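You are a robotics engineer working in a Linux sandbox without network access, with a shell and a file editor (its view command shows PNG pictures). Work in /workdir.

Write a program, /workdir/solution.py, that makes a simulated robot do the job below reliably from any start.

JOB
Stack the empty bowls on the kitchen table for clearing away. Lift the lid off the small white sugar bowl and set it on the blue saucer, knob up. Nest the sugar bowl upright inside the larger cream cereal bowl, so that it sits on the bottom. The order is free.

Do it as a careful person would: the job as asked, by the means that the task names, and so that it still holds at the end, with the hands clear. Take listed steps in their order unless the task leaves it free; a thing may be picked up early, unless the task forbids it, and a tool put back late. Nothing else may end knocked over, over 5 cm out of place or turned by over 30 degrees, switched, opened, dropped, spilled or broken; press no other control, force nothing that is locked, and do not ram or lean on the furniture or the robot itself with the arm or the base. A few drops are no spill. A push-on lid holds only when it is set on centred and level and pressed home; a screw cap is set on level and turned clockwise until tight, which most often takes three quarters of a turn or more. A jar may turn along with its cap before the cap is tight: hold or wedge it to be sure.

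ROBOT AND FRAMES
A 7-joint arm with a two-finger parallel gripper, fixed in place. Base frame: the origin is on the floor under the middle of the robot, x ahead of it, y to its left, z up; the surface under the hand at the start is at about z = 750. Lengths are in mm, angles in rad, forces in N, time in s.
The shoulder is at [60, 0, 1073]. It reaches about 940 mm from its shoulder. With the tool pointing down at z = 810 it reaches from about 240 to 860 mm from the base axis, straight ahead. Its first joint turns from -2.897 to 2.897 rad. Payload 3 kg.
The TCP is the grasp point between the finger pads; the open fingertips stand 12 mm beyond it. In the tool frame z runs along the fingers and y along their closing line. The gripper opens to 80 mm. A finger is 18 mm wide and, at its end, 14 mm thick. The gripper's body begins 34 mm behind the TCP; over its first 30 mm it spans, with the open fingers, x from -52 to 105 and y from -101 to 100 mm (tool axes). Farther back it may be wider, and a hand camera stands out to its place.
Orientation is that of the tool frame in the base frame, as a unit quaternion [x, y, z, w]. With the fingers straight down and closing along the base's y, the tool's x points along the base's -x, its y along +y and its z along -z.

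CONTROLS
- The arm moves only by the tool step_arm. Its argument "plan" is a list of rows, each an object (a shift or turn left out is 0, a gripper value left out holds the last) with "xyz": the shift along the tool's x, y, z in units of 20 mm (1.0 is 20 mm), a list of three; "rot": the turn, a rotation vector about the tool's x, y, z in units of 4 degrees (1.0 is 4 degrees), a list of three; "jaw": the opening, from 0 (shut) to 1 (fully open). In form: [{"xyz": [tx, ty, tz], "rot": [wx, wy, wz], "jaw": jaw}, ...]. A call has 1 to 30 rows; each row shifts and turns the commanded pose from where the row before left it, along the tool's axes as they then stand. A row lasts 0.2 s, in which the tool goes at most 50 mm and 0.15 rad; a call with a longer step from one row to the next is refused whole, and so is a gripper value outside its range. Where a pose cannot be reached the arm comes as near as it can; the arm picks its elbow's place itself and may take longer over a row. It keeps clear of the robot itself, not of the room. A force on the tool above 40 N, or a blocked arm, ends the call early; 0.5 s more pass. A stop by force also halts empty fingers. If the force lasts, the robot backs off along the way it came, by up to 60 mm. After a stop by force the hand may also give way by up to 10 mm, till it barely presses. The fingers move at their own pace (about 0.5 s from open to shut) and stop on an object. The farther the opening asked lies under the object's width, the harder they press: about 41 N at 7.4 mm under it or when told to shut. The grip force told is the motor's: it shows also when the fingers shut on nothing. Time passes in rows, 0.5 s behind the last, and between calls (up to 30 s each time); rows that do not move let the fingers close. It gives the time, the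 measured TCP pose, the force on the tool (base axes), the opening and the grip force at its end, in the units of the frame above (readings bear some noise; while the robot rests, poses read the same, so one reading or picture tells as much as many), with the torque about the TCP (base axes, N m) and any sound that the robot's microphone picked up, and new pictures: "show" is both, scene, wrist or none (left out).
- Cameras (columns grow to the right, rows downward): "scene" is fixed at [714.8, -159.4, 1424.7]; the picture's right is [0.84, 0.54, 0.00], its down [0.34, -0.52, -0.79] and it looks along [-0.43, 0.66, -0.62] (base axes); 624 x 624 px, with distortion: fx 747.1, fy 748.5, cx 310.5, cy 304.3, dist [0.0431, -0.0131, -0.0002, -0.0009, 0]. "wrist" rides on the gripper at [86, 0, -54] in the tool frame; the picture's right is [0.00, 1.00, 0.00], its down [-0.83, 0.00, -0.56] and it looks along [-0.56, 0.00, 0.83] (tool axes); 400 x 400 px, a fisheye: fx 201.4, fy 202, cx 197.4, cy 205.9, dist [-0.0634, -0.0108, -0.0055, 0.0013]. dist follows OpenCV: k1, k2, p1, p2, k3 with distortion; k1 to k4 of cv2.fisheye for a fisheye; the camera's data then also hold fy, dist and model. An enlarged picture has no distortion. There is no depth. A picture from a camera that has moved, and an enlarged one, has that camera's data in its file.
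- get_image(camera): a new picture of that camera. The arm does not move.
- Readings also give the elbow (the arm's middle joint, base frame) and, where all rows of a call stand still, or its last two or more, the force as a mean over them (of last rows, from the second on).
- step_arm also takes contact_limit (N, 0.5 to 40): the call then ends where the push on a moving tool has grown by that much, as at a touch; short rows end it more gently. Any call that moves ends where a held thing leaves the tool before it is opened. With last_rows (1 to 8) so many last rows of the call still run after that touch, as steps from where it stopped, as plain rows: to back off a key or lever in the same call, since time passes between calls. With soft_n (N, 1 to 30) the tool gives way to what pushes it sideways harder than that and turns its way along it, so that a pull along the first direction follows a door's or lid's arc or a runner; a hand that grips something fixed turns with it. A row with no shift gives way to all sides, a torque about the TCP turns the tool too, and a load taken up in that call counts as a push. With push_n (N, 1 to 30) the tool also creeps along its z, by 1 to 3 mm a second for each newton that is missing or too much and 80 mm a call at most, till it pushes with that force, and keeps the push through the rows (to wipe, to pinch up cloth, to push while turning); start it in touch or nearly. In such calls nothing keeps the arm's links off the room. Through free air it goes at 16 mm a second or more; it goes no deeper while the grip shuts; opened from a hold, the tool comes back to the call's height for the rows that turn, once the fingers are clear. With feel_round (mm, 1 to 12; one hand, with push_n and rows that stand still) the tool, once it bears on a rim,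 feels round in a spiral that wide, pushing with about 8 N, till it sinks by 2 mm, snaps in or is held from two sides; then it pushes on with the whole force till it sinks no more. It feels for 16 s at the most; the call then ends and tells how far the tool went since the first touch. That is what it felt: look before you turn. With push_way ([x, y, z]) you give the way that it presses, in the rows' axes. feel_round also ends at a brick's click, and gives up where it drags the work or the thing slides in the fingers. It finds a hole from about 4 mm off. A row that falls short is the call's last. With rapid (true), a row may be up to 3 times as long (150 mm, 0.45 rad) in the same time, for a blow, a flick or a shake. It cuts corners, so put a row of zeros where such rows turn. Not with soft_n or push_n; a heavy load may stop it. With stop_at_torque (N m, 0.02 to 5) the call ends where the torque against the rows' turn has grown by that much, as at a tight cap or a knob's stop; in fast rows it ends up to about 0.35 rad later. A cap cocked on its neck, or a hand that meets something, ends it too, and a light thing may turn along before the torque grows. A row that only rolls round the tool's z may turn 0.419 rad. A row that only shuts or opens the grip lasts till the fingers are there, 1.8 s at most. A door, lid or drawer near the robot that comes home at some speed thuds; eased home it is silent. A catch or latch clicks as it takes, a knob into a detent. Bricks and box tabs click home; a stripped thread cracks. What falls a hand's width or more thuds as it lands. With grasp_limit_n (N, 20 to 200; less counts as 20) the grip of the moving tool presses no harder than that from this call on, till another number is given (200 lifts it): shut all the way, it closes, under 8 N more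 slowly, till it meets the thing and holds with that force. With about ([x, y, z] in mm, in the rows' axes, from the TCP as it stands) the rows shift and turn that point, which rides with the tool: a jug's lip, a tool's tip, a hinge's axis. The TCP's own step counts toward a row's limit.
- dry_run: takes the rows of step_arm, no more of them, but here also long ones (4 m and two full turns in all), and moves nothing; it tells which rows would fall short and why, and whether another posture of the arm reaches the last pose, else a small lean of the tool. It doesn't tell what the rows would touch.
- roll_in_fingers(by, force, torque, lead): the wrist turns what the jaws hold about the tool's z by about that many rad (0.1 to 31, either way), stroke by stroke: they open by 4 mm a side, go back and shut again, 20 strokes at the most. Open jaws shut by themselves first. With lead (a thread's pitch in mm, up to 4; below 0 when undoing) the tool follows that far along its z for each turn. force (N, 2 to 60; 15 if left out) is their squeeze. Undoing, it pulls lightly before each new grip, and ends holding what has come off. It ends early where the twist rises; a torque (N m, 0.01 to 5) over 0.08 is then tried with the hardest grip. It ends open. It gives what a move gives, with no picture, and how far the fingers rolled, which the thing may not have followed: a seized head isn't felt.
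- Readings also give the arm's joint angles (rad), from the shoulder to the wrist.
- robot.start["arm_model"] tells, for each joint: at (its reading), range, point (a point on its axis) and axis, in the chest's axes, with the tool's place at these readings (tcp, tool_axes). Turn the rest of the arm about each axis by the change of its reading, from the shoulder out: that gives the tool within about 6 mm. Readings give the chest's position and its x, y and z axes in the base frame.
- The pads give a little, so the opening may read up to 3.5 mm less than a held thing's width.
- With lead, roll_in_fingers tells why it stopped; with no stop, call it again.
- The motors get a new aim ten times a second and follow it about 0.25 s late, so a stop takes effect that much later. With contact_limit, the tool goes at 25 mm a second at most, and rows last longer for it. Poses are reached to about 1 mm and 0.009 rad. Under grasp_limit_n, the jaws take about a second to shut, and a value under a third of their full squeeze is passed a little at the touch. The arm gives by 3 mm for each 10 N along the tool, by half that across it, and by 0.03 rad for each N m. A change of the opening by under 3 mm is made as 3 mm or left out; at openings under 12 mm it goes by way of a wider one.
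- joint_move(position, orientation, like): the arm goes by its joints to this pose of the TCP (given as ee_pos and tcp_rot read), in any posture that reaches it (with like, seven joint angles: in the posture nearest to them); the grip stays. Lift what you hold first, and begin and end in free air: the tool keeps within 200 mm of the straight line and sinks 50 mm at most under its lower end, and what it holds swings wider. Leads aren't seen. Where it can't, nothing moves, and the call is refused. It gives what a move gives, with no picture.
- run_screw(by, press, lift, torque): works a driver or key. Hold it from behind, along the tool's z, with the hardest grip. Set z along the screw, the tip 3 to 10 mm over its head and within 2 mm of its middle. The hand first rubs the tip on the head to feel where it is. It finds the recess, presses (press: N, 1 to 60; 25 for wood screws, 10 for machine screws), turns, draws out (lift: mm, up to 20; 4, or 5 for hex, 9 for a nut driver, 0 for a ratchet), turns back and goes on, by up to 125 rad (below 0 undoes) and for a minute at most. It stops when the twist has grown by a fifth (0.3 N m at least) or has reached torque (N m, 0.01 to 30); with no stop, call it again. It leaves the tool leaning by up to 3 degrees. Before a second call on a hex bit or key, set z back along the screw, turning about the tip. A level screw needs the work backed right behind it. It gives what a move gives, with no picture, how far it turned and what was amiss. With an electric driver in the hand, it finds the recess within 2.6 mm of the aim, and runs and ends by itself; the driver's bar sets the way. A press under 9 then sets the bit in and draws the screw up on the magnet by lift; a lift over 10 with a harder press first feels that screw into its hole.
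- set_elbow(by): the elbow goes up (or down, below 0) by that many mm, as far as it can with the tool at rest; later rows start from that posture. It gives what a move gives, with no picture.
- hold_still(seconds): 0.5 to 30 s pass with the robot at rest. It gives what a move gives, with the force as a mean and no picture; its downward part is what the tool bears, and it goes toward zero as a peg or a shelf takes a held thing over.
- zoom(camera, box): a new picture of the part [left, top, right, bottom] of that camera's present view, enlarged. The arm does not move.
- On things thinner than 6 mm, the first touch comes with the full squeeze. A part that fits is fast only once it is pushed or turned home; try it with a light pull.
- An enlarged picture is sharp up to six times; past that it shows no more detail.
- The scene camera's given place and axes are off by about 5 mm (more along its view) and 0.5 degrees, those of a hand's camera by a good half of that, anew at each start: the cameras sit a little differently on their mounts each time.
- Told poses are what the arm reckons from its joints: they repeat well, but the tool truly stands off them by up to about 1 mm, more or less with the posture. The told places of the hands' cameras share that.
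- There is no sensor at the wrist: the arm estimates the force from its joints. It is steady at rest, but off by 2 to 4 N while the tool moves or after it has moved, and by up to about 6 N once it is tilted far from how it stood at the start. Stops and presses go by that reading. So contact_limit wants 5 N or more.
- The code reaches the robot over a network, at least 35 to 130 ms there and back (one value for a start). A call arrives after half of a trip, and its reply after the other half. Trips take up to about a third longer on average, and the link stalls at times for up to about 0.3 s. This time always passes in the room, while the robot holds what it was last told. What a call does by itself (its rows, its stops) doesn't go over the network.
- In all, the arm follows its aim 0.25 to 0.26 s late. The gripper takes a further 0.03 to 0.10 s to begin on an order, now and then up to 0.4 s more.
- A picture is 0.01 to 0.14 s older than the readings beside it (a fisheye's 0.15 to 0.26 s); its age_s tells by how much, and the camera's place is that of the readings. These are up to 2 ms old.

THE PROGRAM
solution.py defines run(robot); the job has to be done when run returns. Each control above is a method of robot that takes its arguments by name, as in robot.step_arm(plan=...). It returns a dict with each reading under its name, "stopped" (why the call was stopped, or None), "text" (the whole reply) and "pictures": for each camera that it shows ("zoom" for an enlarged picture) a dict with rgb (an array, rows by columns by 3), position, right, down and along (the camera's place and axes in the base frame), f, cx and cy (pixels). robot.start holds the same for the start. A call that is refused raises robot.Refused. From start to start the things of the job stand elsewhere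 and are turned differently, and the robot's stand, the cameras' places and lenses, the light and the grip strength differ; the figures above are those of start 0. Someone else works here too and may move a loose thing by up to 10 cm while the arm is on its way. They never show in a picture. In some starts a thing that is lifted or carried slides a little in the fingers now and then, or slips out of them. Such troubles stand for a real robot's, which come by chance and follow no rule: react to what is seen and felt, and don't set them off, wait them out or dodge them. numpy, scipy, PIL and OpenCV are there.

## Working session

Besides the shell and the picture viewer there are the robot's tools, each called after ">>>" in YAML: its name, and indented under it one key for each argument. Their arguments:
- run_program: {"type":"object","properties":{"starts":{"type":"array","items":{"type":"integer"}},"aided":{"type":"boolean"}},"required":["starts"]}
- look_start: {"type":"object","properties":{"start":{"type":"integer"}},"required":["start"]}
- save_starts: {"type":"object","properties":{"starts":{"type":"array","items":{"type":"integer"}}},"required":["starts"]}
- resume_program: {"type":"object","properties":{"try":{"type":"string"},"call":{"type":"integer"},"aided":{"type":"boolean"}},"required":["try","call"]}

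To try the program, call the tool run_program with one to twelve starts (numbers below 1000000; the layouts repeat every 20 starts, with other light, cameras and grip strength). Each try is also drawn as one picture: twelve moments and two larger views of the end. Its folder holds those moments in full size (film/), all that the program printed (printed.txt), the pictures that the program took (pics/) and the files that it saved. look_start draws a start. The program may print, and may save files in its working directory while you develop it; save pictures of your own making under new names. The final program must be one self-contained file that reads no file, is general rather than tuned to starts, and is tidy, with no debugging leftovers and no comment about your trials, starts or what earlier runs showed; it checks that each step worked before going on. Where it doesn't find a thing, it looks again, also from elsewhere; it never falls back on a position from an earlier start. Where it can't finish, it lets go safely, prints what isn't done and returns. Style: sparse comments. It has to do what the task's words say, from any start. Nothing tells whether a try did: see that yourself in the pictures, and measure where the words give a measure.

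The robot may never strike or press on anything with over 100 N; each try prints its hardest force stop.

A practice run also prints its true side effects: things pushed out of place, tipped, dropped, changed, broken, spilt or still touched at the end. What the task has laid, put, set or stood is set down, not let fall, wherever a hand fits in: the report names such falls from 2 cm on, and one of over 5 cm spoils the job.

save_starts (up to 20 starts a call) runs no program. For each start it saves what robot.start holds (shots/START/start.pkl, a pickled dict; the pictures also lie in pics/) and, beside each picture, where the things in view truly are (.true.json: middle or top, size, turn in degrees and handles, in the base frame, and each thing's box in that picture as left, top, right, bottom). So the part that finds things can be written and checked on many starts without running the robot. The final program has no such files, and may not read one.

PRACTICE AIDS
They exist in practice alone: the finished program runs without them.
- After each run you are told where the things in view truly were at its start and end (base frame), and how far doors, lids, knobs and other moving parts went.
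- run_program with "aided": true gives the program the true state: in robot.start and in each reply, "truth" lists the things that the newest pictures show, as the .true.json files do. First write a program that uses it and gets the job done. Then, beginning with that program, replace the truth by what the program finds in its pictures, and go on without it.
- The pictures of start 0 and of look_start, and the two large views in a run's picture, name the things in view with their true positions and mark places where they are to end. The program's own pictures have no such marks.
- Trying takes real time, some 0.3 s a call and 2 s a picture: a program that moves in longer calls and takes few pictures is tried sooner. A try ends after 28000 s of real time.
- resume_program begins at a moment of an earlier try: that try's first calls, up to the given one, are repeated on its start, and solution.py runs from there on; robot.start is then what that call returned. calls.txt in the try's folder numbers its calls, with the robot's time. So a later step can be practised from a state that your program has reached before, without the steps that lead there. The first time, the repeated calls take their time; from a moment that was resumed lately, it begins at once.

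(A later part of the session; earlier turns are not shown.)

>>> run_program:
  starts: [212,213,214,215,216,217,218,219,220,221,222,223]

```text
start 212: the program ran to its end; ended at 100 s after 52 calls; force stops 0; side effects: none; picture: runs/029_start212/film.png
truly, at the start (base frame, mm): sugar bowl lid middle [431.0, 757.0, 826.0], turned -15.0 degrees; saucer middle [308.0, 474.0, 760.0], turned 54.0 degrees; sugar bowl middle [431.0, 757.0, 782.0], turned -15.0 degrees; cereal bowl top [401.0, 295.0, 758.0], turned 135.0 degrees; tea towel middle [202.0, 657.0, 753.0], its own corners [[3.0, 619.0, 751.0], [7.0, 617.0, 753.0], [11.0, 623.0, 754.0], [15.0, 626.0, 756.0]], 26% lying open
truly, at the end (base frame, mm): sugar bowl lid middle [308.0, 472.0, 774.0], turned -15.0 degrees; saucer middle [308.0, 474.0, 760.0], turned 54.0 degrees; sugar bowl middle [398.0, 294.0, 790.0], turned -17.0 degrees; cereal bowl middle [401.0, 295.0, 784.0], turned 135.0 degrees; tea towel middle [202.0, 657.0, 753.0], its own corners [[3.0, 619.0, 751.0], [7.0, 617.0, 753.0], [11.0, 623.0, 754.0], [15.0, 626.0, 756.0]], 26% lying open; bread roll middle [567.0, 599.0, 776.0]; bread tray middle [616.0, 553.0, 770.0], turned -45.0 degrees; teaspoon middle [580.0, 198.0, 757.0], turned 45.0 degrees; bread roll middle [661.0, 503.0, 778.0]

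start 213: the program ran to its end; ended at 92 s after 51 calls; force stops 0; side effects: none; picture: runs/029_start213/film.png
truly, at the start (base frame, mm): sugar bowl lid middle [431.0, 757.0, 826.0], turned -15.0 degrees; saucer middle [375.0, 530.0, 760.0], turned -45.0 degrees; sugar bowl middle [431.0, 757.0, 782.0], turned -15.0 degrees; cereal bowl top [494.0, 358.0, 758.0], turned -61.0 degrees
truly, at the end (base frame, mm): sugar bowl lid middle [375.0, 531.0, 774.0], turned -14.0 degrees; saucer middle [375.0, 530.0, 760.0], turned -45.0 degrees; sugar bowl middle [493.0, 359.0, 790.0], turned -46.0 degrees; cereal bowl middle [494.0, 358.0, 784.0], turned -61.0 degrees; tea towel middle [202.0, 657.0, 753.0], its own corners [[3.0, 619.0, 751.0], [8.0, 617.0, 753.0], [12.0, 623.0, 754.0], [15.0, 626.0, 756.0]], 26% lying open; bread roll middle [567.0, 599.0, 776.0]; bread tray middle [617.0, 553.0, 770.0], turned -45.0 degrees; bread roll middle [661.0, 503.0, 778.0]; teaspoon middle [580.0, 198.0, 757.0], turned 45.0 degrees

start 214: the program ran to its end; ended at 96 s after 51 calls; force stops 0; side effects: none; picture: runs/029_start214/film.png
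truly, at the start (base frame, mm): sugar bowl lid middle [740.0, 180.0, 826.0], turned -60.0 degrees; saucer middle [422.0, 64.0, 760.0], turned -180.0 degrees; sugar bowl middle [740.0, 180.0, 782.0], turned -60.0 degrees; cereal bowl top [313.0, -144.0, 758.0], turned -164.0 degrees; teaspoon middle [450.0, -320.0, 757.0], turned 0.0 degrees; cereal bowl middle [313.0, -144.0, 784.0], turned -164.0 degrees; tumbler middle [667.0, -350.0, 796.0], turned -90.0 degrees; dish cloth middle [418.0, -571.0, 751.0], its own corners [[263.0, -412.0, 751.0], [260.0, -715.0, 751.0], [564.0, -723.0, 751.0], [566.0, -421.0, 751.0]], 100% lying open; lid middle [800.0, -320.0, 960.0], turned -90.0 degrees
truly, at the end (base frame, mm): sugar bowl lid middle [421.0, 64.0, 774.0], turned -60.0 degrees; saucer middle [422.0, 64.0, 760.0], turned -180.0 degrees; sugar bowl middle [315.0, -146.0, 790.0], turned -99.0 degrees; cereal bowl top [313.0, -144.0, 758.0], turned -164.0 degrees; tea towel middle [507.0, 272.0, 753.0], its own corners [[340.0, 386.0, 751.0], [342.0, 381.0, 753.0], [349.0, 382.0, 754.0], [353.0, 382.0, 756.0]], 26% lying open; cereal bowl middle [313.0, -144.0, 784.0], turned -164.0 degrees; bread roll middle [724.0, -27.0, 776.0]; bread tray middle [727.0, -95.0, 770.0], turned -90.0 degrees; bread roll middle [723.0, -162.0, 778.0]

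start 215: the program ran to its end; ended at 92 s after 51 calls; force stops 0; side effects: none; picture: runs/029_start215/film.png
truly, at the start (base frame, mm): sugar bowl lid middle [396.0, 721.0, 826.0], turned -15.0 degrees; saucer middle [317.0, 444.0, 760.0], turned -143.0 degrees; sugar bowl middle [396.0, 721.0, 782.0], turned -15.0 degrees; cereal bowl top [381.0, 200.0, 758.0], turned 23.0 degrees; cereal bowl middle [381.0, 200.0, 784.0], turned 23.0 degrees; bread roll middle [532.0, 564.0, 776.0]; bread tray middle [581.0, 518.0, 770.0], turned -45.0 degrees; bread roll middle [626.0, 468.0, 778.0]; tea towel middle [166.0, 621.0, 753.0], its own corners [[-32.0, 584.0, 751.0], [-28.0, 582.0, 753.0], [-24.0, 587.0, 754.0], [-20.0, 591.0, 756.0]], 26% lying open; teaspoon middle [544.0, 163.0, 757.0], turned 45.0 degrees
truly, at the end (base frame, mm): sugar bowl lid middle [317.0, 444.0, 774.0], turned -15.0 degrees; saucer middle [317.0, 444.0, 760.0], turned -143.0 degrees; sugar bowl middle [380.0, 203.0, 790.0], turned -54.0 degrees; cereal bowl middle [381.0, 200.0, 784.0], turned 23.0 degrees; tea towel middle [166.0, 621.0, 753.0], its own corners [[-32.0, 584.0, 751.0], [-28.0, 582.0, 753.0], [-24.0, 587.0, 754.0], [-20.0, 591.0, 756.0]], 26% lying open; bread roll middle [532.0, 564.0, 776.0]; bread tray middle [581.0, 518.0, 770.0], turned -45.0 degrees; bread roll middle [626.0, 468.0, 778.0]; teaspoon middle [544.0, 163.0, 757.0], turned 45.0 degrees

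start 216: the program ran to its end; ended at 107 s after 53 calls; force stops 0; side effects: none; picture: runs/029_start216/film.png
truly, at the start (base frame, mm): sugar bowl lid middle [466.0, 721.0, 826.0], turned -15.0 degrees; saucer middle [294.0, 342.0, 760.0], turned 132.0 degrees; sugar bowl middle [466.0, 721.0, 782.0], turned -15.0 degrees; cereal bowl top [429.0, 161.0, 758.0], turned -22.0 degrees; cereal bowl middle [429.0, 161.0, 784.0], turned -22.0 degrees
truly, at the end (base frame, mm): sugar bowl lid middle [294.0, 343.0, 774.0], turned 55.0 degrees; saucer middle [294.0, 342.0, 760.0], turned 132.0 degrees; sugar bowl middle [429.0, 159.0, 790.0], turned 33.0 degrees; cereal bowl top [429.0, 161.0, 758.0], turned -22.0 degrees; cereal bowl middle [429.0, 161.0, 784.0], turned -22.0 degrees; tea towel middle [237.0, 621.0, 753.0], its own corners [[38.0, 584.0, 751.0], [43.0, 582.0, 753.0], [47.0, 587.0, 754.0], [50.0, 591.0, 756.0]], 26% lying open; bread roll middle [602.0, 564.0, 776.0]; teaspoon middle [615.0, 163.0, 757.0], turned 45.0 degrees

start 217: the program ran to its end; ended at 119 s after 69 calls; force stops 0; side effects: none; picture: runs/029_start217/film.png
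truly, at the start (base frame, mm): sugar bowl lid middle [396.0, 792.0, 826.0], turned -15.0 degrees; saucer middle [407.0, 502.0, 760.0], turned 135.0 degrees; sugar bowl middle [396.0, 792.0, 782.0], turned -15.0 degrees; cereal bowl top [277.0, 342.0, 758.0], turned 138.0 degrees; cereal bowl middle [277.0, 342.0, 784.0], turned 138.0 degrees
truly, at the end (base frame, mm): sugar bowl lid middle [408.0, 501.0, 774.0], turned -24.0 degrees; saucer middle [407.0, 502.0, 760.0], turned 135.0 degrees; sugar bowl middle [275.0, 342.0, 790.0], turned -113.0 degrees; cereal bowl top [277.0, 342.0, 758.0], turned 138.0 degrees; cereal bowl middle [277.0, 342.0, 784.0], turned 138.0 degrees; bread roll middle [532.0, 634.0, 776.0]; bread tray middle [581.0, 588.0, 770.0], turned -45.0 degrees; bread roll middle [626.0, 539.0, 778.0]; teaspoon middle [544.0, 233.0, 757.0], turned 45.0 degrees; tea towel middle [166.0, 692.0, 753.0], its own corners [[-32.0, 655.0, 751.0], [-28.0, 653.0, 753.0], [-24.0, 658.0, 754.0], [-20.0, 661.0, 756.0]], 26% lying open; tumbler middle [719.0, 366.0, 796.0], turned -45.0 degrees
sugar bowl: it no longer hangs as it was gripped

start 218: the program ran to its end; ended at 133 s after 83 calls; force stops 0; side effects: none; picture: runs/029_start218/film.png
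truly, at the start (base frame, mm): sugar bowl lid middle [431.0, 686.0, 826.0], turned -15.0 degrees; saucer middle [380.0, 422.0, 760.0], turned -43.0 degrees; sugar bowl middle [431.0, 686.0, 782.0], turned -15.0 degrees; cereal bowl top [359.0, 208.0, 758.0], turned 135.0 degrees; teaspoon middle [580.0, 128.0, 757.0], turned 45.0 degrees; cereal bowl middle [359.0, 208.0, 784.0], turned 135.0 degrees; dish cloth middle [735.0, -73.0, 751.0], its own corners [[513.0, -70.0, 751.0], [725.0, -286.0, 751.0], [946.0, -77.0, 751.0], [733.0, 139.0, 751.0]], 100% lying open; tumbler middle [754.0, 260.0, 796.0], turned -45.0 degrees; lid middle [827.0, 375.0, 960.0], turned -45.0 degrees
truly, at the end (base frame, mm): sugar bowl lid middle [381.0, 420.0, 774.0], turned -25.0 degrees; saucer middle [380.0, 422.0, 760.0], turned -43.0 degrees; sugar bowl middle [358.0, 209.0, 790.0], turned -10.0 degrees; cereal bowl top [359.0, 208.0, 758.0], turned 135.0 degrees; cereal bowl middle [359.0, 208.0, 784.0], turned 135.0 degrees; bread roll middle [567.0, 529.0, 776.0]; tea towel middle [201.0, 586.0, 753.0], its own corners [[3.0, 549.0, 751.0], [7.0, 547.0, 753.0], [11.0, 552.0, 754.0], [15.0, 555.0, 756.0]], 26% lying open; bread tray middle [616.0, 482.0, 770.0], turned -45.0 degrees; bread roll middle [661.0, 433.0, 778.0]; teaspoon middle [580.0, 128.0, 757.0], turned 45.0 degrees
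sugar bowl: it has slid in the fingers
sugar bowl: stopped in row 4: the held thing left the tool; the commanded pose is now the measured one

start 219: the program ran to its end; ended at 121 s after 68 calls; force stops 0; side effects: none; picture: runs/029_start219/film.png
truly, at the start (base frame, mm): sugar bowl lid middle [431.0, 757.0, 826.0], turned -15.0 degrees; saucer middle [305.0, 457.0, 760.0], turned 33.0 degrees; sugar bowl middle [431.0, 757.0, 782.0], turned -15.0 degrees; cereal bowl top [425.0, 206.0, 758.0], turned 137.0 degrees; cereal bowl middle [425.0, 206.0, 784.0], turned 137.0 degrees; teaspoon middle [580.0, 198.0, 757.0], turned 45.0 degrees
truly, at the end (base frame, mm): sugar bowl lid middle [307.0, 458.0, 774.0], turned -14.0 degrees; saucer middle [305.0, 457.0, 760.0], turned 33.0 degrees; sugar bowl middle [423.0, 205.0, 790.0], turned -53.0 degrees; cereal bowl top [425.0, 206.0, 758.0], turned 136.0 degrees; cereal bowl middle [425.0, 206.0, 784.0], turned 136.0 degrees; tea towel middle [202.0, 657.0, 753.0], its own corners [[3.0, 619.0, 751.0], [8.0, 617.0, 753.0], [12.0, 623.0, 754.0], [15.0, 626.0, 756.0]], 26% lying open; bread roll middle [567.0, 599.0, 776.0]; teaspoon middle [580.0, 198.0, 757.0], turned 45.0 degrees; bread tray middle [617.0, 553.0, 770.0], turned -45.0 degrees

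start 220: the program ran to its end; ended at 94 s after 51 calls; force stops 0; side effects: none; picture: runs/029_start220/film.png
truly, at the start (base frame, mm): sugar bowl lid middle [431.0, 686.0, 826.0], turned -15.0 degrees; saucer middle [379.0, 434.0, 760.0], turned 71.0 degrees; sugar bowl middle [431.0, 686.0, 782.0], turned -15.0 degrees; cereal bowl top [540.0, 281.0, 758.0], turned 127.0 degrees; tea towel middle [202.0, 586.0, 753.0], its own corners [[3.0, 549.0, 751.0], [8.0, 547.0, 753.0], [12.0, 552.0, 754.0], [15.0, 555.0, 756.0]], 26% lying open
truly, at the end (base frame, mm): sugar bowl lid middle [380.0, 435.0, 774.0], turned -26.0 degrees; saucer middle [379.0, 434.0, 760.0], turned 71.0 degrees; sugar bowl middle [541.0, 285.0, 790.0], turned -43.0 degrees; cereal bowl top [540.0, 281.0, 758.0], turned 127.0 degrees; cereal bowl middle [540.0, 281.0, 784.0], turned 127.0 degrees; tea towel middle [202.0, 586.0, 753.0], its own corners [[3.0, 549.0, 751.0], [8.0, 547.0, 753.0], [12.0, 552.0, 754.0], [15.0, 555.0, 756.0]], 26% lying open; bread roll middle [567.0, 528.0, 776.0]; bread tray middle [617.0, 482.0, 770.0], turned -45.0 degrees; bread roll middle [661.0, 433.0, 778.0]; teaspoon middle [580.0, 127.0, 757.0], turned 45.0 degrees

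start 221: the program ran to its end; ended at 93 s after 51 calls; force stops 0; side effects: none; picture: runs/029_start221/film.png
truly, at the start (base frame, mm): sugar bowl lid middle [840.0, 280.0, 826.0], turned -60.0 degrees; saucer middle [569.0, 147.0, 760.0], turned 44.0 degrees; sugar bowl middle [840.0, 280.0, 782.0], turned -60.0 degrees; cereal bowl top [558.0, -89.0, 758.0], turned -168.0 degrees; cereal bowl middle [558.0, -89.0, 784.0], turned -168.0 degrees; teaspoon middle [550.0, -220.0, 757.0], turned 0.0 degrees
truly, at the end (base frame, mm): sugar bowl lid middle [568.0, 146.0, 774.0], turned -60.0 degrees; saucer middle [569.0, 147.0, 760.0], turned 44.0 degrees; sugar bowl middle [559.0, -89.0, 790.0], turned -87.0 degrees; cereal bowl top [558.0, -89.0, 758.0], turned -168.0 degrees; cereal bowl middle [558.0, -89.0, 784.0], turned -168.0 degrees; tea towel middle [607.0, 372.0, 753.0], its own corners [[440.0, 486.0, 751.0], [442.0, 481.0, 753.0], [449.0, 482.0, 754.0], [453.0, 482.0, 756.0]], 26% lying open; bread roll middle [824.0, 73.0, 776.0]; bread tray middle [827.0, 5.0, 770.0], turned -90.0 degrees; teaspoon middle [550.0, -220.0, 757.0], turned 0.0 degrees; bread roll middle [823.0, -62.0, 778.0]

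start 222: the program ran to its end; ended at 96 s after 51 calls; force stops 0; side effects: none; picture: runs/029_start222/film.png
truly, at the start (base frame, mm): sugar bowl lid middle [431.0, 686.0, 826.0], turned -15.0 degrees; saucer middle [284.0, 338.0, 760.0], turned 32.0 degrees; sugar bowl middle [431.0, 686.0, 782.0], turned -15.0 degrees; cereal bowl top [509.0, 243.0, 758.0], turned -24.0 degrees; tea towel middle [202.0, 586.0, 753.0], its own corners [[3.0, 549.0, 751.0], [7.0, 547.0, 753.0], [11.0, 552.0, 754.0], [15.0, 555.0, 756.0]], 26% lying open
truly, at the end (base frame, mm): sugar bowl lid middle [284.0, 339.0, 774.0], turned -15.0 degrees; saucer middle [284.0, 338.0, 760.0], turned 32.0 degrees; sugar bowl middle [507.0, 247.0, 790.0], turned -57.0 degrees; cereal bowl top [509.0, 243.0, 758.0], turned -24.0 degrees; cereal bowl middle [509.0, 243.0, 784.0], turned -24.0 degrees; tea towel middle [202.0, 586.0, 753.0], its own corners [[3.0, 549.0, 751.0], [7.0, 547.0, 753.0], [11.0, 552.0, 754.0], [15.0, 555.0, 756.0]], 26% lying open; bread roll middle [567.0, 529.0, 776.0]; bread tray middle [616.0, 482.0, 770.0], turned -45.0 degrees; teaspoon middle [580.0, 128.0, 757.0], turned 45.0 degrees; bread roll middle [661.0, 433.0, 778.0]

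start 223: the program ran to its end; ended at 97 s after 51 calls; force stops 0; side effects: none; picture: runs/029_start223/film.png
truly, at the start (base frame, mm): sugar bowl lid middle [740.0, 230.0, 826.0], turned -60.0 degrees; saucer middle [540.0, 110.0, 760.0], turned -90.0 degrees; sugar bowl middle [740.0, 230.0, 782.0], turned -60.0 degrees; cereal bowl top [386.0, -98.0, 758.0], turned -106.0 degrees; tea towel middle [507.0, 322.0, 753.0], its own corners [[340.0, 436.0, 751.0], [342.0, 431.0, 753.0], [349.0, 432.0, 754.0], [353.0, 432.0, 756.0]], 26% lying open
truly, at the end (base frame, mm): sugar bowl lid middle [540.0, 109.0, 774.0], turned -60.0 degrees; saucer middle [540.0, 110.0, 760.0], turned -90.0 degrees; sugar bowl middle [387.0, -97.0, 790.0], turned -103.0 degrees; cereal bowl top [386.0, -98.0, 758.0], turned -106.0 degrees; cereal bowl middle [386.0, -98.0, 784.0], turned -106.0 degrees; tea towel middle [507.0, 322.0, 753.0], its own corners [[340.0, 436.0, 751.0], [342.0, 431.0, 753.0], [349.0, 432.0, 754.0], [353.0, 432.0, 756.0]], 26% lying open; bread roll middle [724.0, 23.0, 776.0]; bread tray middle [727.0, -45.0, 770.0], turned -90.0 degrees; bread roll middle [723.0, -112.0, 778.0]; teaspoon middle [450.0, -270.0, 757.0], turned 0.0 degrees
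```

View /workdir/runs/029_start217/film.png

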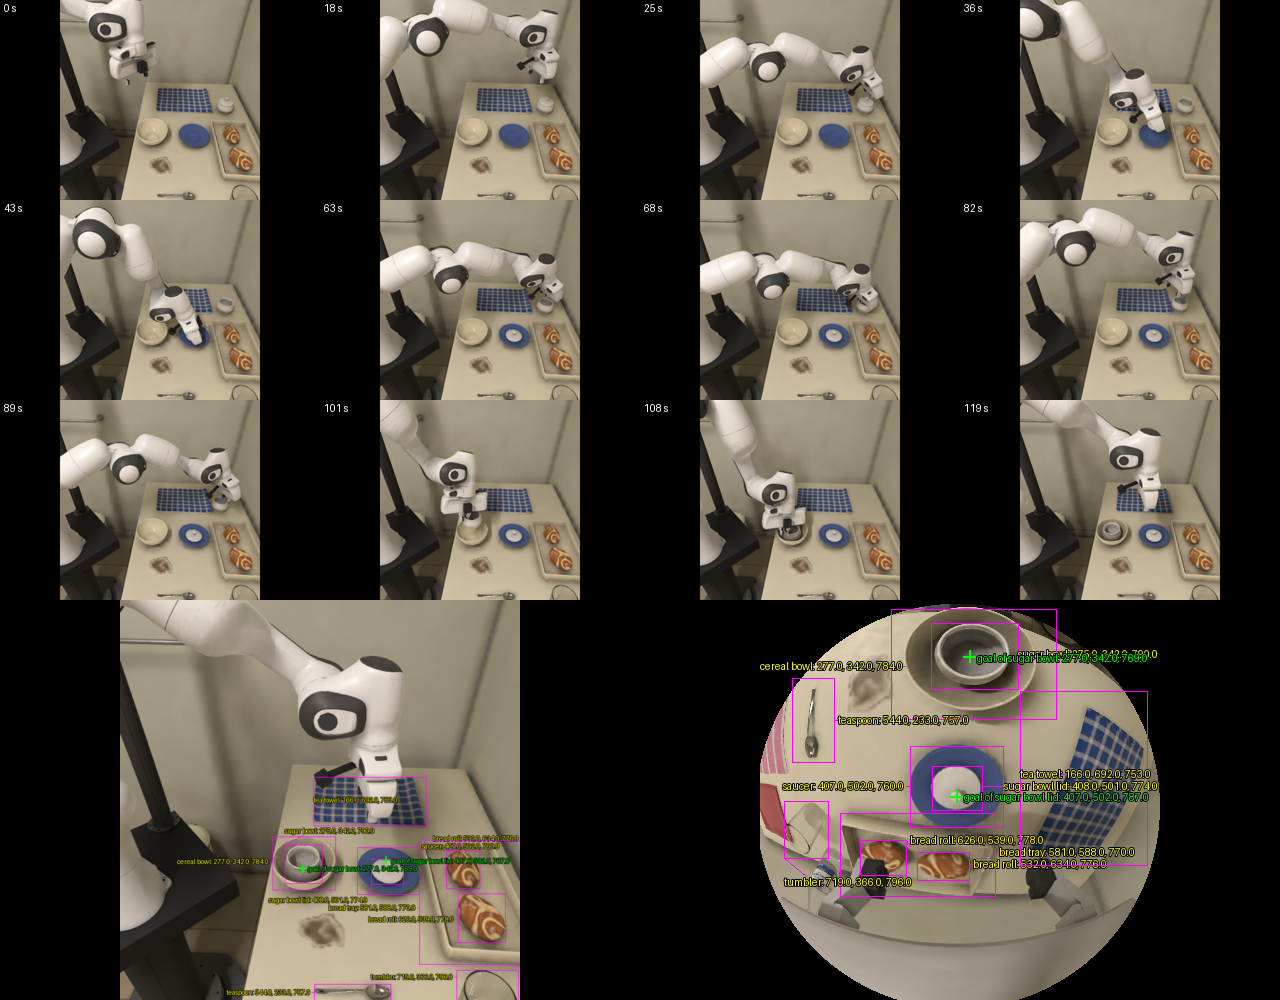

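```bash
cd /workdir && ls runs/029_start217/pics | grep png | tr '\n' ' '; sed -n 28,48p runs/029_start217/calls.txt | cut -c1-160; cat dev/pics.py
```

```text
000_scene.png 000_wrist.png 002_wrist.png 005_wrist.png 008_wrist.png 010_wrist.png 013_wrist.png 015_wrist.png 020_wrist.png 023_wrist.png 025_wrist.png 032_wrist.png 035_wrist.png 037_wrist.png 039_wrist.png 042_wrist.png 044_wrist.png 048_wrist.png 055_wrist.png 058_wrist.png 060_wrist.png 063_wrist.png 065_wrist.png 069_wrist.png 072_wrist.png 074_wrist.png 082_wrist.png 084_wrist.png 28 54.1 s get_image
29 55.5 s step_arm
30 55.6 s get_image
31 58.3 s step_arm
32 58.4 s get_image
33 62.6 s step_arm
34 62.7 s get_image
35 67.2 s step_arm
36 67.3 s get_image
37 68.3 s step_arm
38 69.9 s step_arm
39 70.0 s get_image
40 71.3 s step_arm
41 73.2 s step_arm
42 74.0 s step_arm
43 75.4 s step_arm
44 78.4 s step_arm
45 78.5 s get_image
46 81.9 s step_arm
47 81.9 s get_image
48 85.0 s step_arm
import sys,pickle,numpy as np,cv2
ims=[]; size=int(sys.argv[1]); ncol=int(sys.argv[2])
for a in sys.argv[3:]:
    d,idx=a.split(':'); K=pickle.load(open(f'runs/{d}/keep.pkl','rb'))
    for i in idx.split(','):
        p=list(K[int(i)]['reading']['pictures'].values())[0]
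        im=cv2.resize(np.ascontiguousarray(p['rgb'][...,::-1]),(size,size),interpolation=cv2.INTER_CUBIC)
        cv2.putText(im,f'{d[-7:]} #{i}',(4,16),0,0.5,(0,255,255),1); ims.append(im)
while len(ims)%ncol: ims.append(np.zeros_like(ims[0]))
cv2.imwrite('/tmp/m.png',np.vstack([np.hstack(ims[i:i+ncol]) for i in range(0,len(ims),ncol)]))
```

```bash
cd /workdir && python3 - <<'EOF'
import cv2,numpy as np
ims=[cv2.resize(cv2.imread(f'runs/029_start217/pics/{i:03d}_wrist.png'),(450,450)) for i in (44,48,63,65,69,72)]
cv2.imwrite('/tmp/m.png',np.vstack([np.hstack(ims[:3]),np.hstack(ims[3:])]))
EOF
```

```text
(no output)
```

View /tmp/m.png

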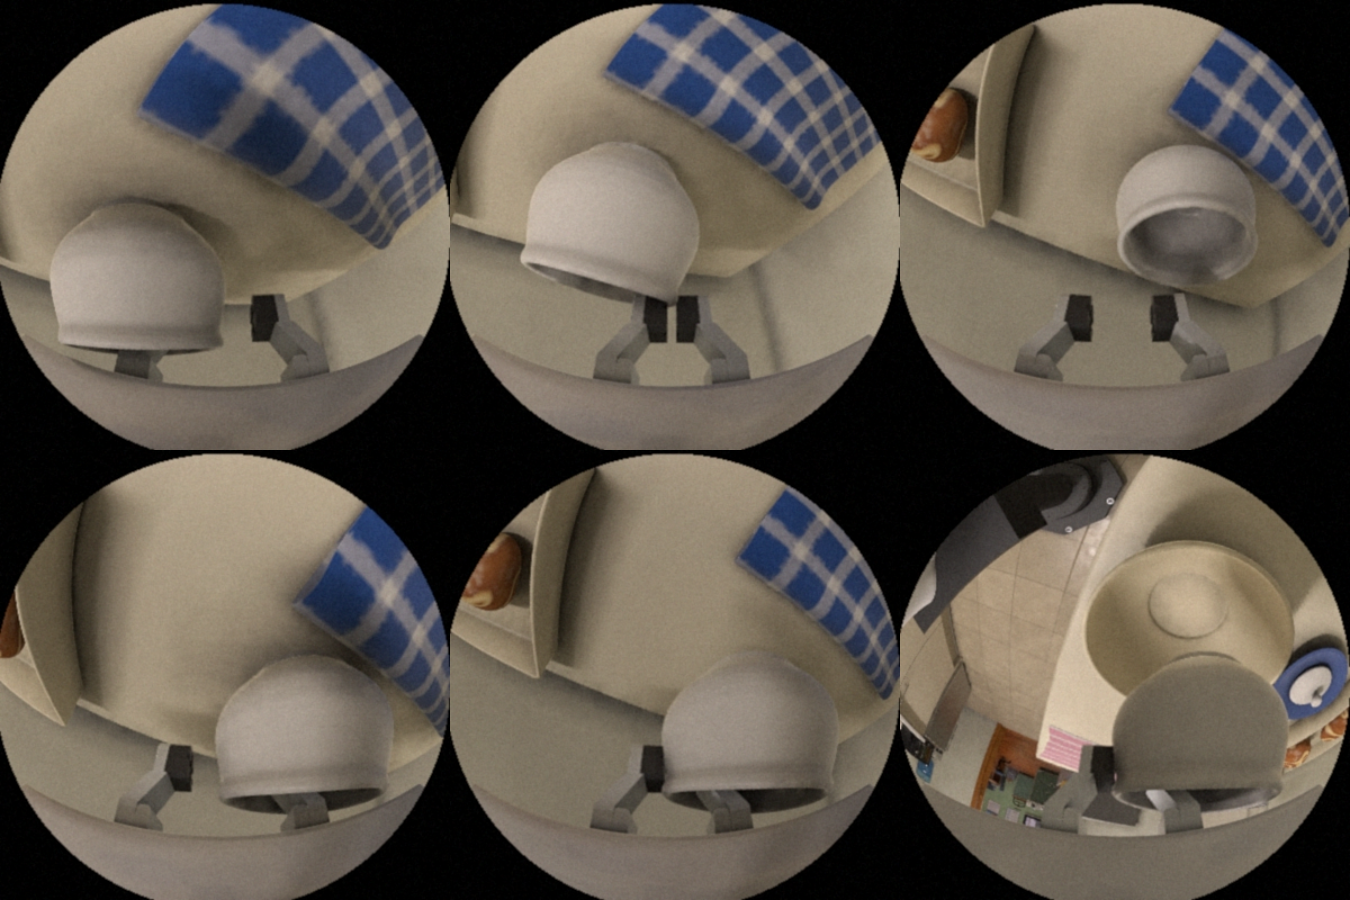

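>>> run_program:
  starts: [324,325,326,327,328,329,330,331,332,333,334,335]

```text
start 324: the program ran to its end; ended at 88 s after 51 calls; force stops 0; side effects: none; picture: runs/030_start324/film.png
truly, at the start (base frame, mm): sugar bowl lid middle [431.0, 686.0, 826.0], turned -15.0 degrees; saucer middle [365.0, 426.0, 760.0], turned 4.0 degrees; sugar bowl middle [431.0, 686.0, 782.0], turned -15.0 degrees; cereal bowl top [414.0, 115.0, 758.0], turned 46.0 degrees; cereal bowl middle [414.0, 115.0, 784.0], turned 46.0 degrees; bread roll middle [567.0, 528.0, 776.0]; bread roll middle [661.0, 433.0, 778.0]; bread tray middle [617.0, 482.0, 770.0], turned -45.0 degrees; teaspoon middle [580.0, 127.0, 757.0], turned 45.0 degrees; lid middle [827.0, 375.0, 960.0], turned -45.0 degrees
truly, at the end (base frame, mm): sugar bowl lid middle [366.0, 427.0, 774.0], turned -24.0 degrees; saucer middle [365.0, 426.0, 760.0], turned 4.0 degrees; sugar bowl middle [412.0, 116.0, 790.0], turned -67.0 degrees; cereal bowl top [414.0, 115.0, 758.0], turned 46.0 degrees; cereal bowl middle [414.0, 115.0, 784.0], turned 46.0 degrees; tea towel middle [202.0, 586.0, 753.0], its own corners [[3.0, 549.0, 751.0], [8.0, 547.0, 753.0], [12.0, 552.0, 754.0], [15.0, 555.0, 756.0]], 26% lying open; bread roll middle [567.0, 528.0, 776.0]; bread tray middle [617.0, 482.0, 770.0], turned -45.0 degrees; bread roll middle [661.0, 433.0, 778.0]; teaspoon middle [580.0, 127.0, 757.0], turned 45.0 degrees

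start 325: the program ran to its end; ended at 89 s after 51 calls; force stops 0; side effects: none; picture: runs/030_start325/film.png
truly, at the start (base frame, mm): sugar bowl lid middle [396.0, 721.0, 826.0], turned -15.0 degrees; saucer middle [339.0, 495.0, 760.0], turned -45.0 degrees; sugar bowl middle [396.0, 721.0, 782.0], turned -15.0 degrees; cereal bowl top [358.0, 238.0, 758.0], turned 5.0 degrees; tea towel middle [166.0, 621.0, 753.0], its own corners [[-33.0, 584.0, 751.0], [-28.0, 582.0, 753.0], [-24.0, 587.0, 754.0], [-21.0, 591.0, 756.0]], 26% lying open
truly, at the end (base frame, mm): sugar bowl lid middle [341.0, 495.0, 774.0], turned -14.0 degrees; saucer middle [339.0, 495.0, 760.0], turned -45.0 degrees; sugar bowl middle [357.0, 238.0, 790.0], turned -45.0 degrees; cereal bowl top [358.0, 238.0, 758.0], turned 5.0 degrees; cereal bowl middle [358.0, 238.0, 784.0], turned 5.0 degrees; tea towel middle [166.0, 621.0, 753.0], its own corners [[-33.0, 584.0, 751.0], [-28.0, 582.0, 753.0], [-24.0, 587.0, 754.0], [-21.0, 591.0, 756.0]], 26% lying open; bread roll middle [531.0, 564.0, 776.0]; bread tray middle [581.0, 518.0, 770.0], turned -45.0 degrees; bread roll middle [626.0, 468.0, 778.0]; teaspoon middle [544.0, 163.0, 757.0], turned 45.0 degrees

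start 326: the program ran to its end; ended at 90 s after 51 calls; force stops 0; side effects: none; picture: runs/030_start326/film.png
truly, at the start (base frame, mm): sugar bowl lid middle [431.0, 686.0, 826.0], turned -15.0 degrees; saucer middle [355.0, 460.0, 760.0], turned -43.0 degrees; sugar bowl middle [431.0, 686.0, 782.0], turned -15.0 degrees; cereal bowl top [339.0, 196.0, 758.0], turned -155.0 degrees; bread roll middle [567.0, 528.0, 776.0]; tea towel middle [202.0, 586.0, 753.0], its own corners [[3.0, 549.0, 751.0], [8.0, 547.0, 753.0], [12.0, 552.0, 754.0], [15.0, 555.0, 756.0]], 26% lying open; cereal bowl middle [339.0, 196.0, 784.0], turned -155.0 degrees; bread tray middle [617.0, 482.0, 770.0], turned -45.0 degrees; bread roll middle [661.0, 433.0, 778.0]
truly, at the end (base frame, mm): sugar bowl lid middle [356.0, 460.0, 774.0], turned -15.0 degrees; saucer middle [355.0, 460.0, 760.0], turned -43.0 degrees; sugar bowl middle [339.0, 198.0, 790.0], turned -45.0 degrees; cereal bowl top [339.0, 196.0, 758.0], turned -155.0 degrees; cereal bowl middle [339.0, 196.0, 784.0], turned -155.0 degrees; tea towel middle [202.0, 586.0, 753.0], its own corners [[3.0, 549.0, 751.0], [8.0, 547.0, 753.0], [12.0, 552.0, 754.0], [15.0, 555.0, 756.0]], 26% lying open; bread roll middle [567.0, 528.0, 776.0]; bread tray middle [617.0, 482.0, 770.0], turned -45.0 degrees; bread roll middle [661.0, 433.0, 778.0]; teaspoon middle [580.0, 127.0, 757.0], turned 45.0 degrees

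start 327: the program ran to its end; ended at 96 s after 52 calls; force stops 0; side effects: none; picture: runs/030_start327/film.png
truly, at the start (base frame, mm): sugar bowl lid middle [361.0, 757.0, 826.0], turned -15.0 degrees; saucer middle [243.0, 479.0, 760.0], turned 143.0 degrees; sugar bowl middle [361.0, 757.0, 782.0], turned -15.0 degrees; cereal bowl top [344.0, 272.0, 758.0], turned -161.0 degrees; tea towel middle [131.0, 657.0, 753.0], its own corners [[-68.0, 619.0, 751.0], [-63.0, 617.0, 753.0], [-59.0, 623.0, 754.0], [-56.0, 626.0, 756.0]], 26% lying open
truly, at the end (base frame, mm): sugar bowl lid middle [242.0, 478.0, 774.0], turned -11.0 degrees; saucer middle [243.0, 479.0, 760.0], turned 143.0 degrees; sugar bowl middle [341.0, 273.0, 790.0], turned -84.0 degrees; cereal bowl top [344.0, 272.0, 758.0], turned -161.0 degrees; cereal bowl middle [344.0, 272.0, 784.0], turned -161.0 degrees; tea towel middle [131.0, 657.0, 753.0], its own corners [[-68.0, 619.0, 751.0], [-63.0, 617.0, 753.0], [-59.0, 623.0, 754.0], [-56.0, 626.0, 756.0]], 26% lying open; bread roll middle [496.0, 599.0, 776.0]; bread tray middle [546.0, 553.0, 770.0], turned -45.0 degrees; teaspoon middle [509.0, 198.0, 757.0], turned 45.0 degrees; bread roll middle [591.0, 503.0, 778.0]

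start 328: the program ran to its end; ended at 90 s after 53 calls; force stops 0; side effects: none; picture: runs/030_start328/film.png
truly, at the start (base frame, mm): sugar bowl lid middle [740.0, 280.0, 826.0], turned -60.0 degrees; saucer middle [428.0, 170.0, 760.0], turned -94.0 degrees; sugar bowl middle [740.0, 280.0, 782.0], turned -60.0 degrees; cereal bowl top [518.0, -23.0, 758.0], turned 168.0 degrees; tea towel middle [507.0, 372.0, 753.0], its own corners [[340.0, 486.0, 751.0], [342.0, 481.0, 753.0], [349.0, 482.0, 754.0], [353.0, 482.0, 756.0]], 26% lying open; cereal bowl middle [518.0, -23.0, 784.0], turned 168.0 degrees
truly, at the end (base frame, mm): sugar bowl lid middle [428.0, 170.0, 774.0], turned -60.0 degrees; saucer middle [428.0, 170.0, 760.0], turned -94.0 degrees; sugar bowl middle [521.0, -22.0, 790.0], turned -91.0 degrees; cereal bowl top [518.0, -23.0, 758.0], turned 168.0 degrees; cereal bowl middle [518.0, -23.0, 784.0], turned 168.0 degrees; tea towel middle [507.0, 372.0, 753.0], its own corners [[340.0, 486.0, 751.0], [342.0, 481.0, 753.0], [349.0, 482.0, 754.0], [353.0, 482.0, 756.0]], 26% lying open; bread roll middle [724.0, 73.0, 776.0]; bread tray middle [727.0, 5.0, 770.0], turned -90.0 degrees; bread roll middle [723.0, -62.0, 778.0]

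start 329: the program ran to its end; ended at 89 s after 51 calls; force stops 0; side effects: none; picture: runs/030_start329/film.png
truly, at the start (base frame, mm): sugar bowl lid middle [757.0, -361.0, 826.0], turned -105.0 degrees; saucer middle [530.0, -304.0, 760.0], turned -135.0 degrees; sugar bowl middle [757.0, -361.0, 782.0], turned -105.0 degrees; cereal bowl top [305.0, -235.0, 758.0], turned 32.0 degrees; cereal bowl middle [305.0, -235.0, 784.0], turned 32.0 degrees; teaspoon middle [198.0, -509.0, 757.0], turned -45.0 degrees
truly, at the end (base frame, mm): sugar bowl lid middle [529.0, -304.0, 774.0], turned -105.0 degrees; saucer middle [530.0, -304.0, 760.0], turned -135.0 degrees; sugar bowl middle [307.0, -234.0, 790.0], turned -117.0 degrees; cereal bowl top [305.0, -235.0, 758.0], turned 31.0 degrees; cereal bowl middle [305.0, -235.0, 784.0], turned 31.0 degrees; tea towel middle [657.0, -131.0, 753.0], its own corners [[619.0, 68.0, 751.0], [617.0, 63.0, 753.0], [623.0, 59.0, 754.0], [626.0, 56.0, 756.0]], 26% lying open; bread roll middle [599.0, -496.0, 776.0]; bread tray middle [553.0, -546.0, 770.0], turned -135.0 degrees; bread roll middle [503.0, -591.0, 778.0]; teaspoon middle [198.0, -509.0, 757.0], turned -45.0 degrees

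start 330: the program ran to its end; ended at 86 s after 51 calls; force stops 0; side effects: none; picture: runs/030_start330/film.png
truly, at the start (base frame, mm): sugar bowl lid middle [396.0, 721.0, 826.0], turned -15.0 degrees; saucer middle [339.0, 495.0, 760.0], turned -45.0 degrees; sugar bowl middle [396.0, 721.0, 782.0], turned -15.0 degrees; cereal bowl top [438.0, 309.0, 758.0], turned 74.0 degrees; cereal bowl middle [438.0, 309.0, 784.0], turned 74.0 degrees; tea towel middle [166.0, 621.0, 753.0], its own corners [[-33.0, 584.0, 751.0], [-28.0, 582.0, 753.0], [-24.0, 587.0, 754.0], [-21.0, 591.0, 756.0]], 26% lying open
truly, at the end (base frame, mm): sugar bowl lid middle [340.0, 495.0, 774.0], turned -15.0 degrees; saucer middle [339.0, 495.0, 760.0], turned -45.0 degrees; sugar bowl middle [438.0, 310.0, 790.0], turned -49.0 degrees; cereal bowl top [438.0, 309.0, 758.0], turned 74.0 degrees; cereal bowl middle [438.0, 309.0, 784.0], turned 74.0 degrees; bread roll middle [531.0, 564.0, 776.0]; tea towel middle [166.0, 621.0, 753.0], its own corners [[-33.0, 584.0, 751.0], [-28.0, 582.0, 753.0], [-24.0, 587.0, 754.0], [-21.0, 591.0, 756.0]], 26% lying open; bread tray middle [581.0, 518.0, 770.0], turned -45.0 degrees; bread roll middle [626.0, 468.0, 778.0]; teaspoon middle [544.0, 163.0, 757.0], turned 45.0 degrees

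start 331: the program ran to its end; ended at 111 s after 66 calls; force stops 0; side effects: none; picture: runs/030_start331/film.png
truly, at the start (base frame, mm): sugar bowl lid middle [790.0, 230.0, 826.0], turned -60.0 degrees; saucer middle [501.0, 81.0, 760.0], turned 88.0 degrees; sugar bowl middle [790.0, 230.0, 782.0], turned -60.0 degrees; cereal bowl top [367.0, -120.0, 758.0], turned 71.0 degrees; tea towel middle [557.0, 322.0, 753.0], its own corners [[390.0, 436.0, 751.0], [392.0, 431.0, 753.0], [399.0, 432.0, 754.0], [403.0, 432.0, 756.0]], 26% lying open
truly, at the end (base frame, mm): sugar bowl lid middle [500.0, 80.0, 774.0], turned -68.0 degrees; saucer middle [501.0, 81.0, 760.0], turned 88.0 degrees; sugar bowl middle [369.0, -119.0, 790.0], turned -97.0 degrees; cereal bowl top [367.0, -120.0, 758.0], turned 71.0 degrees; cereal bowl middle [367.0, -120.0, 784.0], turned 71.0 degrees; tea towel middle [557.0, 322.0, 753.0], its own corners [[390.0, 436.0, 751.0], [392.0, 431.0, 753.0], [399.0, 432.0, 754.0], [403.0, 432.0, 756.0]], 26% lying open; bread roll middle [774.0, 23.0, 776.0]; bread tray middle [777.0, -45.0, 770.0], turned -90.0 degrees; bread roll middle [773.0, -112.0, 778.0]; teaspoon middle [500.0, -270.0, 757.0], turned 0.0 degrees
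sugar bowl: it has slid in the fingers

start 332: the program ran to its end; ended at 88 s after 52 calls; force stops 0; side effects: none; picture: runs/030_start332/film.png
truly, at the start (base frame, mm): sugar bowl lid middle [431.0, 757.0, 826.0], turned -15.0 degrees; saucer middle [308.0, 474.0, 760.0], turned 54.0 degrees; sugar bowl middle [431.0, 757.0, 782.0], turned -15.0 degrees; cereal bowl top [401.0, 295.0, 758.0], turned 135.0 degrees; cereal bowl middle [401.0, 295.0, 784.0], turned 135.0 degrees; teaspoon middle [580.0, 198.0, 757.0], turned 45.0 degrees
truly, at the end (base frame, mm): sugar bowl lid middle [308.0, 474.0, 774.0], turned -15.0 degrees; saucer middle [308.0, 474.0, 760.0], turned 54.0 degrees; sugar bowl middle [399.0, 292.0, 790.0], turned -5.0 degrees; cereal bowl middle [401.0, 295.0, 784.0], turned 135.0 degrees; tea towel middle [202.0, 657.0, 753.0], its own corners [[3.0, 619.0, 751.0], [8.0, 617.0, 753.0], [12.0, 623.0, 754.0], [15.0, 626.0, 756.0]], 26% lying open; bread roll middle [567.0, 599.0, 776.0]; bread tray middle [617.0, 553.0, 770.0], turned -45.0 degrees; teaspoon middle [580.0, 198.0, 757.0], turned 45.0 degrees

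start 333: the program ran to its end; ended at 92 s after 52 calls; force stops 0; side effects: none; picture: runs/030_start333/film.png
truly, at the start (base frame, mm): sugar bowl lid middle [431.0, 757.0, 826.0], turned -15.0 degrees; saucer middle [375.0, 530.0, 760.0], turned -45.0 degrees; sugar bowl middle [431.0, 757.0, 782.0], turned -15.0 degrees; cereal bowl top [493.0, 358.0, 758.0], turned -61.0 degrees; cereal bowl middle [493.0, 358.0, 784.0], turned -61.0 degrees; teaspoon middle [580.0, 198.0, 757.0], turned 45.0 degrees
truly, at the end (base frame, mm): sugar bowl lid middle [374.0, 530.0, 774.0], turned -13.0 degrees; saucer middle [375.0, 530.0, 760.0], turned -45.0 degrees; sugar bowl middle [493.0, 358.0, 790.0], turned -45.0 degrees; cereal bowl middle [493.0, 358.0, 784.0], turned -61.0 degrees; tea towel middle [202.0, 657.0, 753.0], its own corners [[3.0, 619.0, 751.0], [7.0, 617.0, 753.0], [11.0, 623.0, 754.0], [15.0, 626.0, 756.0]], 26% lying open; bread roll middle [567.0, 599.0, 776.0]; bread tray middle [616.0, 553.0, 770.0], turned -45.0 degrees; bread roll middle [661.0, 503.0, 778.0]; teaspoon middle [580.0, 198.0, 757.0], turned 45.0 degrees

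start 334: the program ran to its end; ended at 98 s after 51 calls; force stops 0; side effects: none; picture: runs/030_start334/film.png
truly, at the start (base frame, mm): sugar bowl lid middle [740.0, 180.0, 826.0], turned -60.0 degrees; saucer middle [422.0, 64.0, 760.0], turned -180.0 degrees; sugar bowl middle [740.0, 180.0, 782.0], turned -60.0 degrees; cereal bowl top [313.0, -144.0, 758.0], turned -164.0 degrees; cereal bowl middle [313.0, -144.0, 784.0], turned -164.0 degrees; teaspoon middle [450.0, -320.0, 757.0], turned 0.0 degrees
truly, at the end (base frame, mm): sugar bowl lid middle [424.0, 64.0, 774.0], turned -60.0 degrees; saucer middle [422.0, 64.0, 760.0], turned -180.0 degrees; sugar bowl middle [316.0, -144.0, 790.0], turned -110.0 degrees; cereal bowl top [313.0, -144.0, 758.0], turned -164.0 degrees; tea towel middle [507.0, 272.0, 753.0], its own corners [[340.0, 386.0, 751.0], [342.0, 381.0, 753.0], [349.0, 382.0, 754.0], [353.0, 382.0, 756.0]], 26% lying open; cereal bowl middle [313.0, -144.0, 784.0], turned -164.0 degrees; bread roll middle [724.0, -27.0, 776.0]; bread tray middle [727.0, -95.0, 770.0], turned -90.0 degrees; bread roll middle [723.0, -162.0, 778.0]

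start 335: the program ran to its end; ended at 88 s after 51 calls; force stops 0; side effects: none; picture: runs/030_start335/film.png
truly, at the start (base frame, mm): sugar bowl lid middle [396.0, 721.0, 826.0], turned -15.0 degrees; saucer middle [317.0, 444.0, 760.0], turned -143.0 degrees; sugar bowl middle [396.0, 721.0, 782.0], turned -15.0 degrees; cereal bowl top [381.0, 200.0, 758.0], turned 23.0 degrees; cereal bowl middle [381.0, 200.0, 784.0], turned 23.0 degrees; teaspoon middle [544.0, 163.0, 757.0], turned 45.0 degrees; bread roll middle [626.0, 468.0, 778.0]; bread roll middle [532.0, 564.0, 776.0]; lid middle [792.0, 410.0, 960.0], turned -45.0 degrees; bread tray middle [581.0, 518.0, 770.0], turned -45.0 degrees
truly, at the end (base frame, mm): sugar bowl lid middle [317.0, 444.0, 774.0], turned -15.0 degrees; saucer middle [317.0, 444.0, 760.0], turned -143.0 degrees; sugar bowl middle [382.0, 202.0, 790.0], turned -60.0 degrees; cereal bowl top [381.0, 200.0, 758.0], turned 23.0 degrees; cereal bowl middle [381.0, 200.0, 784.0], turned 23.0 degrees; tea towel middle [166.0, 621.0, 753.0], its own corners [[-32.0, 584.0, 751.0], [-28.0, 582.0, 753.0], [-24.0, 587.0, 754.0], [-20.0, 591.0, 756.0]], 26% lying open; bread roll middle [532.0, 564.0, 776.0]; bread tray middle [581.0, 518.0, 770.0], turned -45.0 degrees; bread roll middle [626.0, 468.0, 778.0]; teaspoon middle [544.0, 163.0, 757.0], turned 45.0 degrees
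```

```bash
cd /workdir && cmp solution.py dev/main.py && echo "clean build" && ls && grep -nE "open\(|pickle|truth|runs/|start [0-9]" solution.py; for d in runs/029_* runs/030_*; do [ -s $d/printed.txt ] && echo "$d: $(tr '\n' '|' < $d/printed.txt)"; done; true
```

```text
clean build
dev
pics
runs
shots
solution.py
start0
runs/029_start217: sugar bowl: it no longer hangs as it was gripped|
runs/029_start218: sugar bowl: it has slid in the fingers|sugar bowl: stopped in row 4: the held thing left the tool; the commanded pose is now the measured one|
runs/030_start331: sugar bowl: it has slid in the fingers|
```

View /workdir/runs/030_start331/film.png

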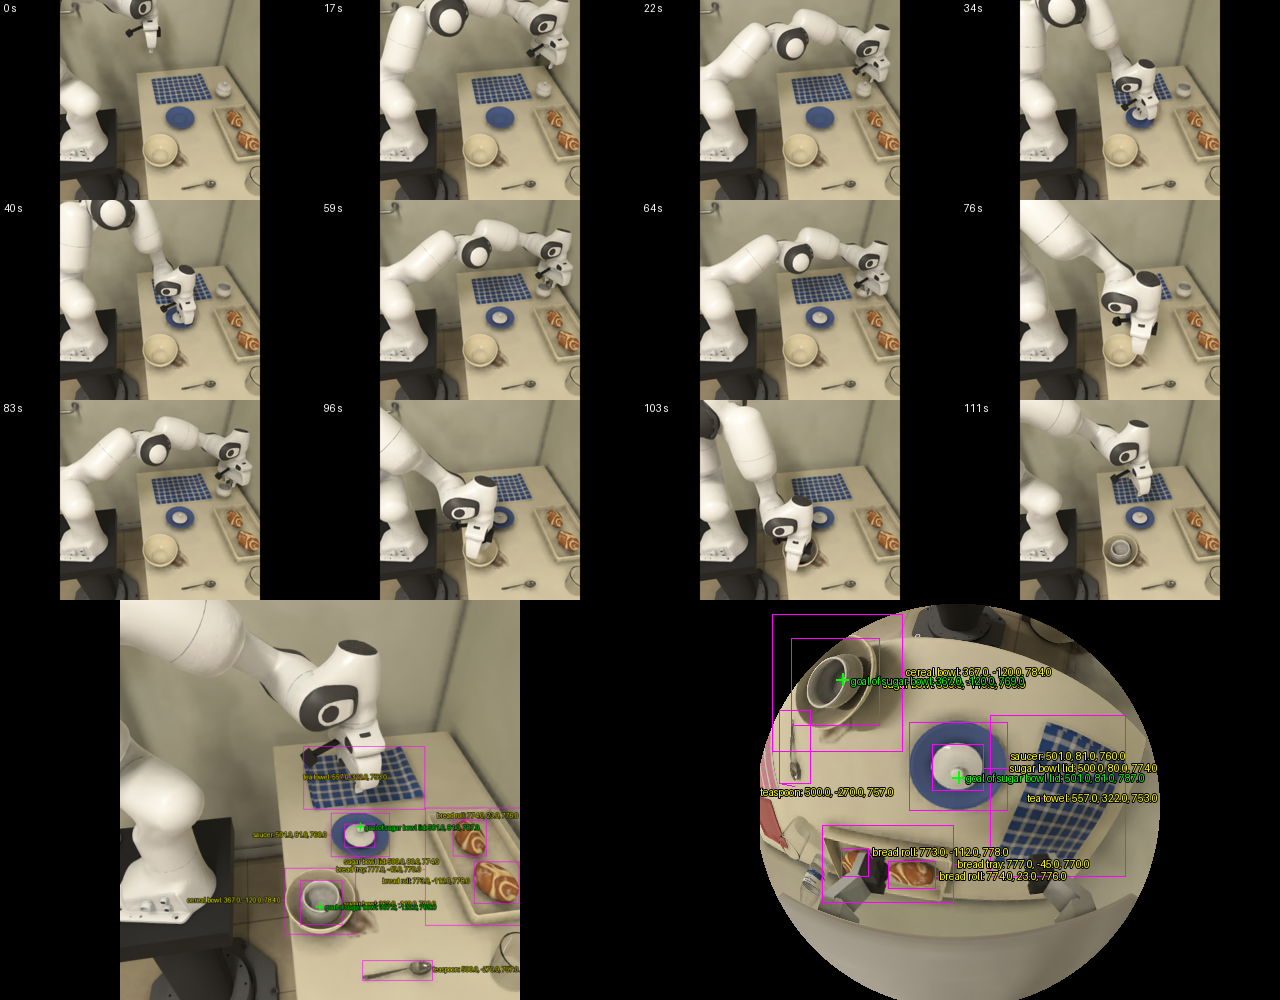

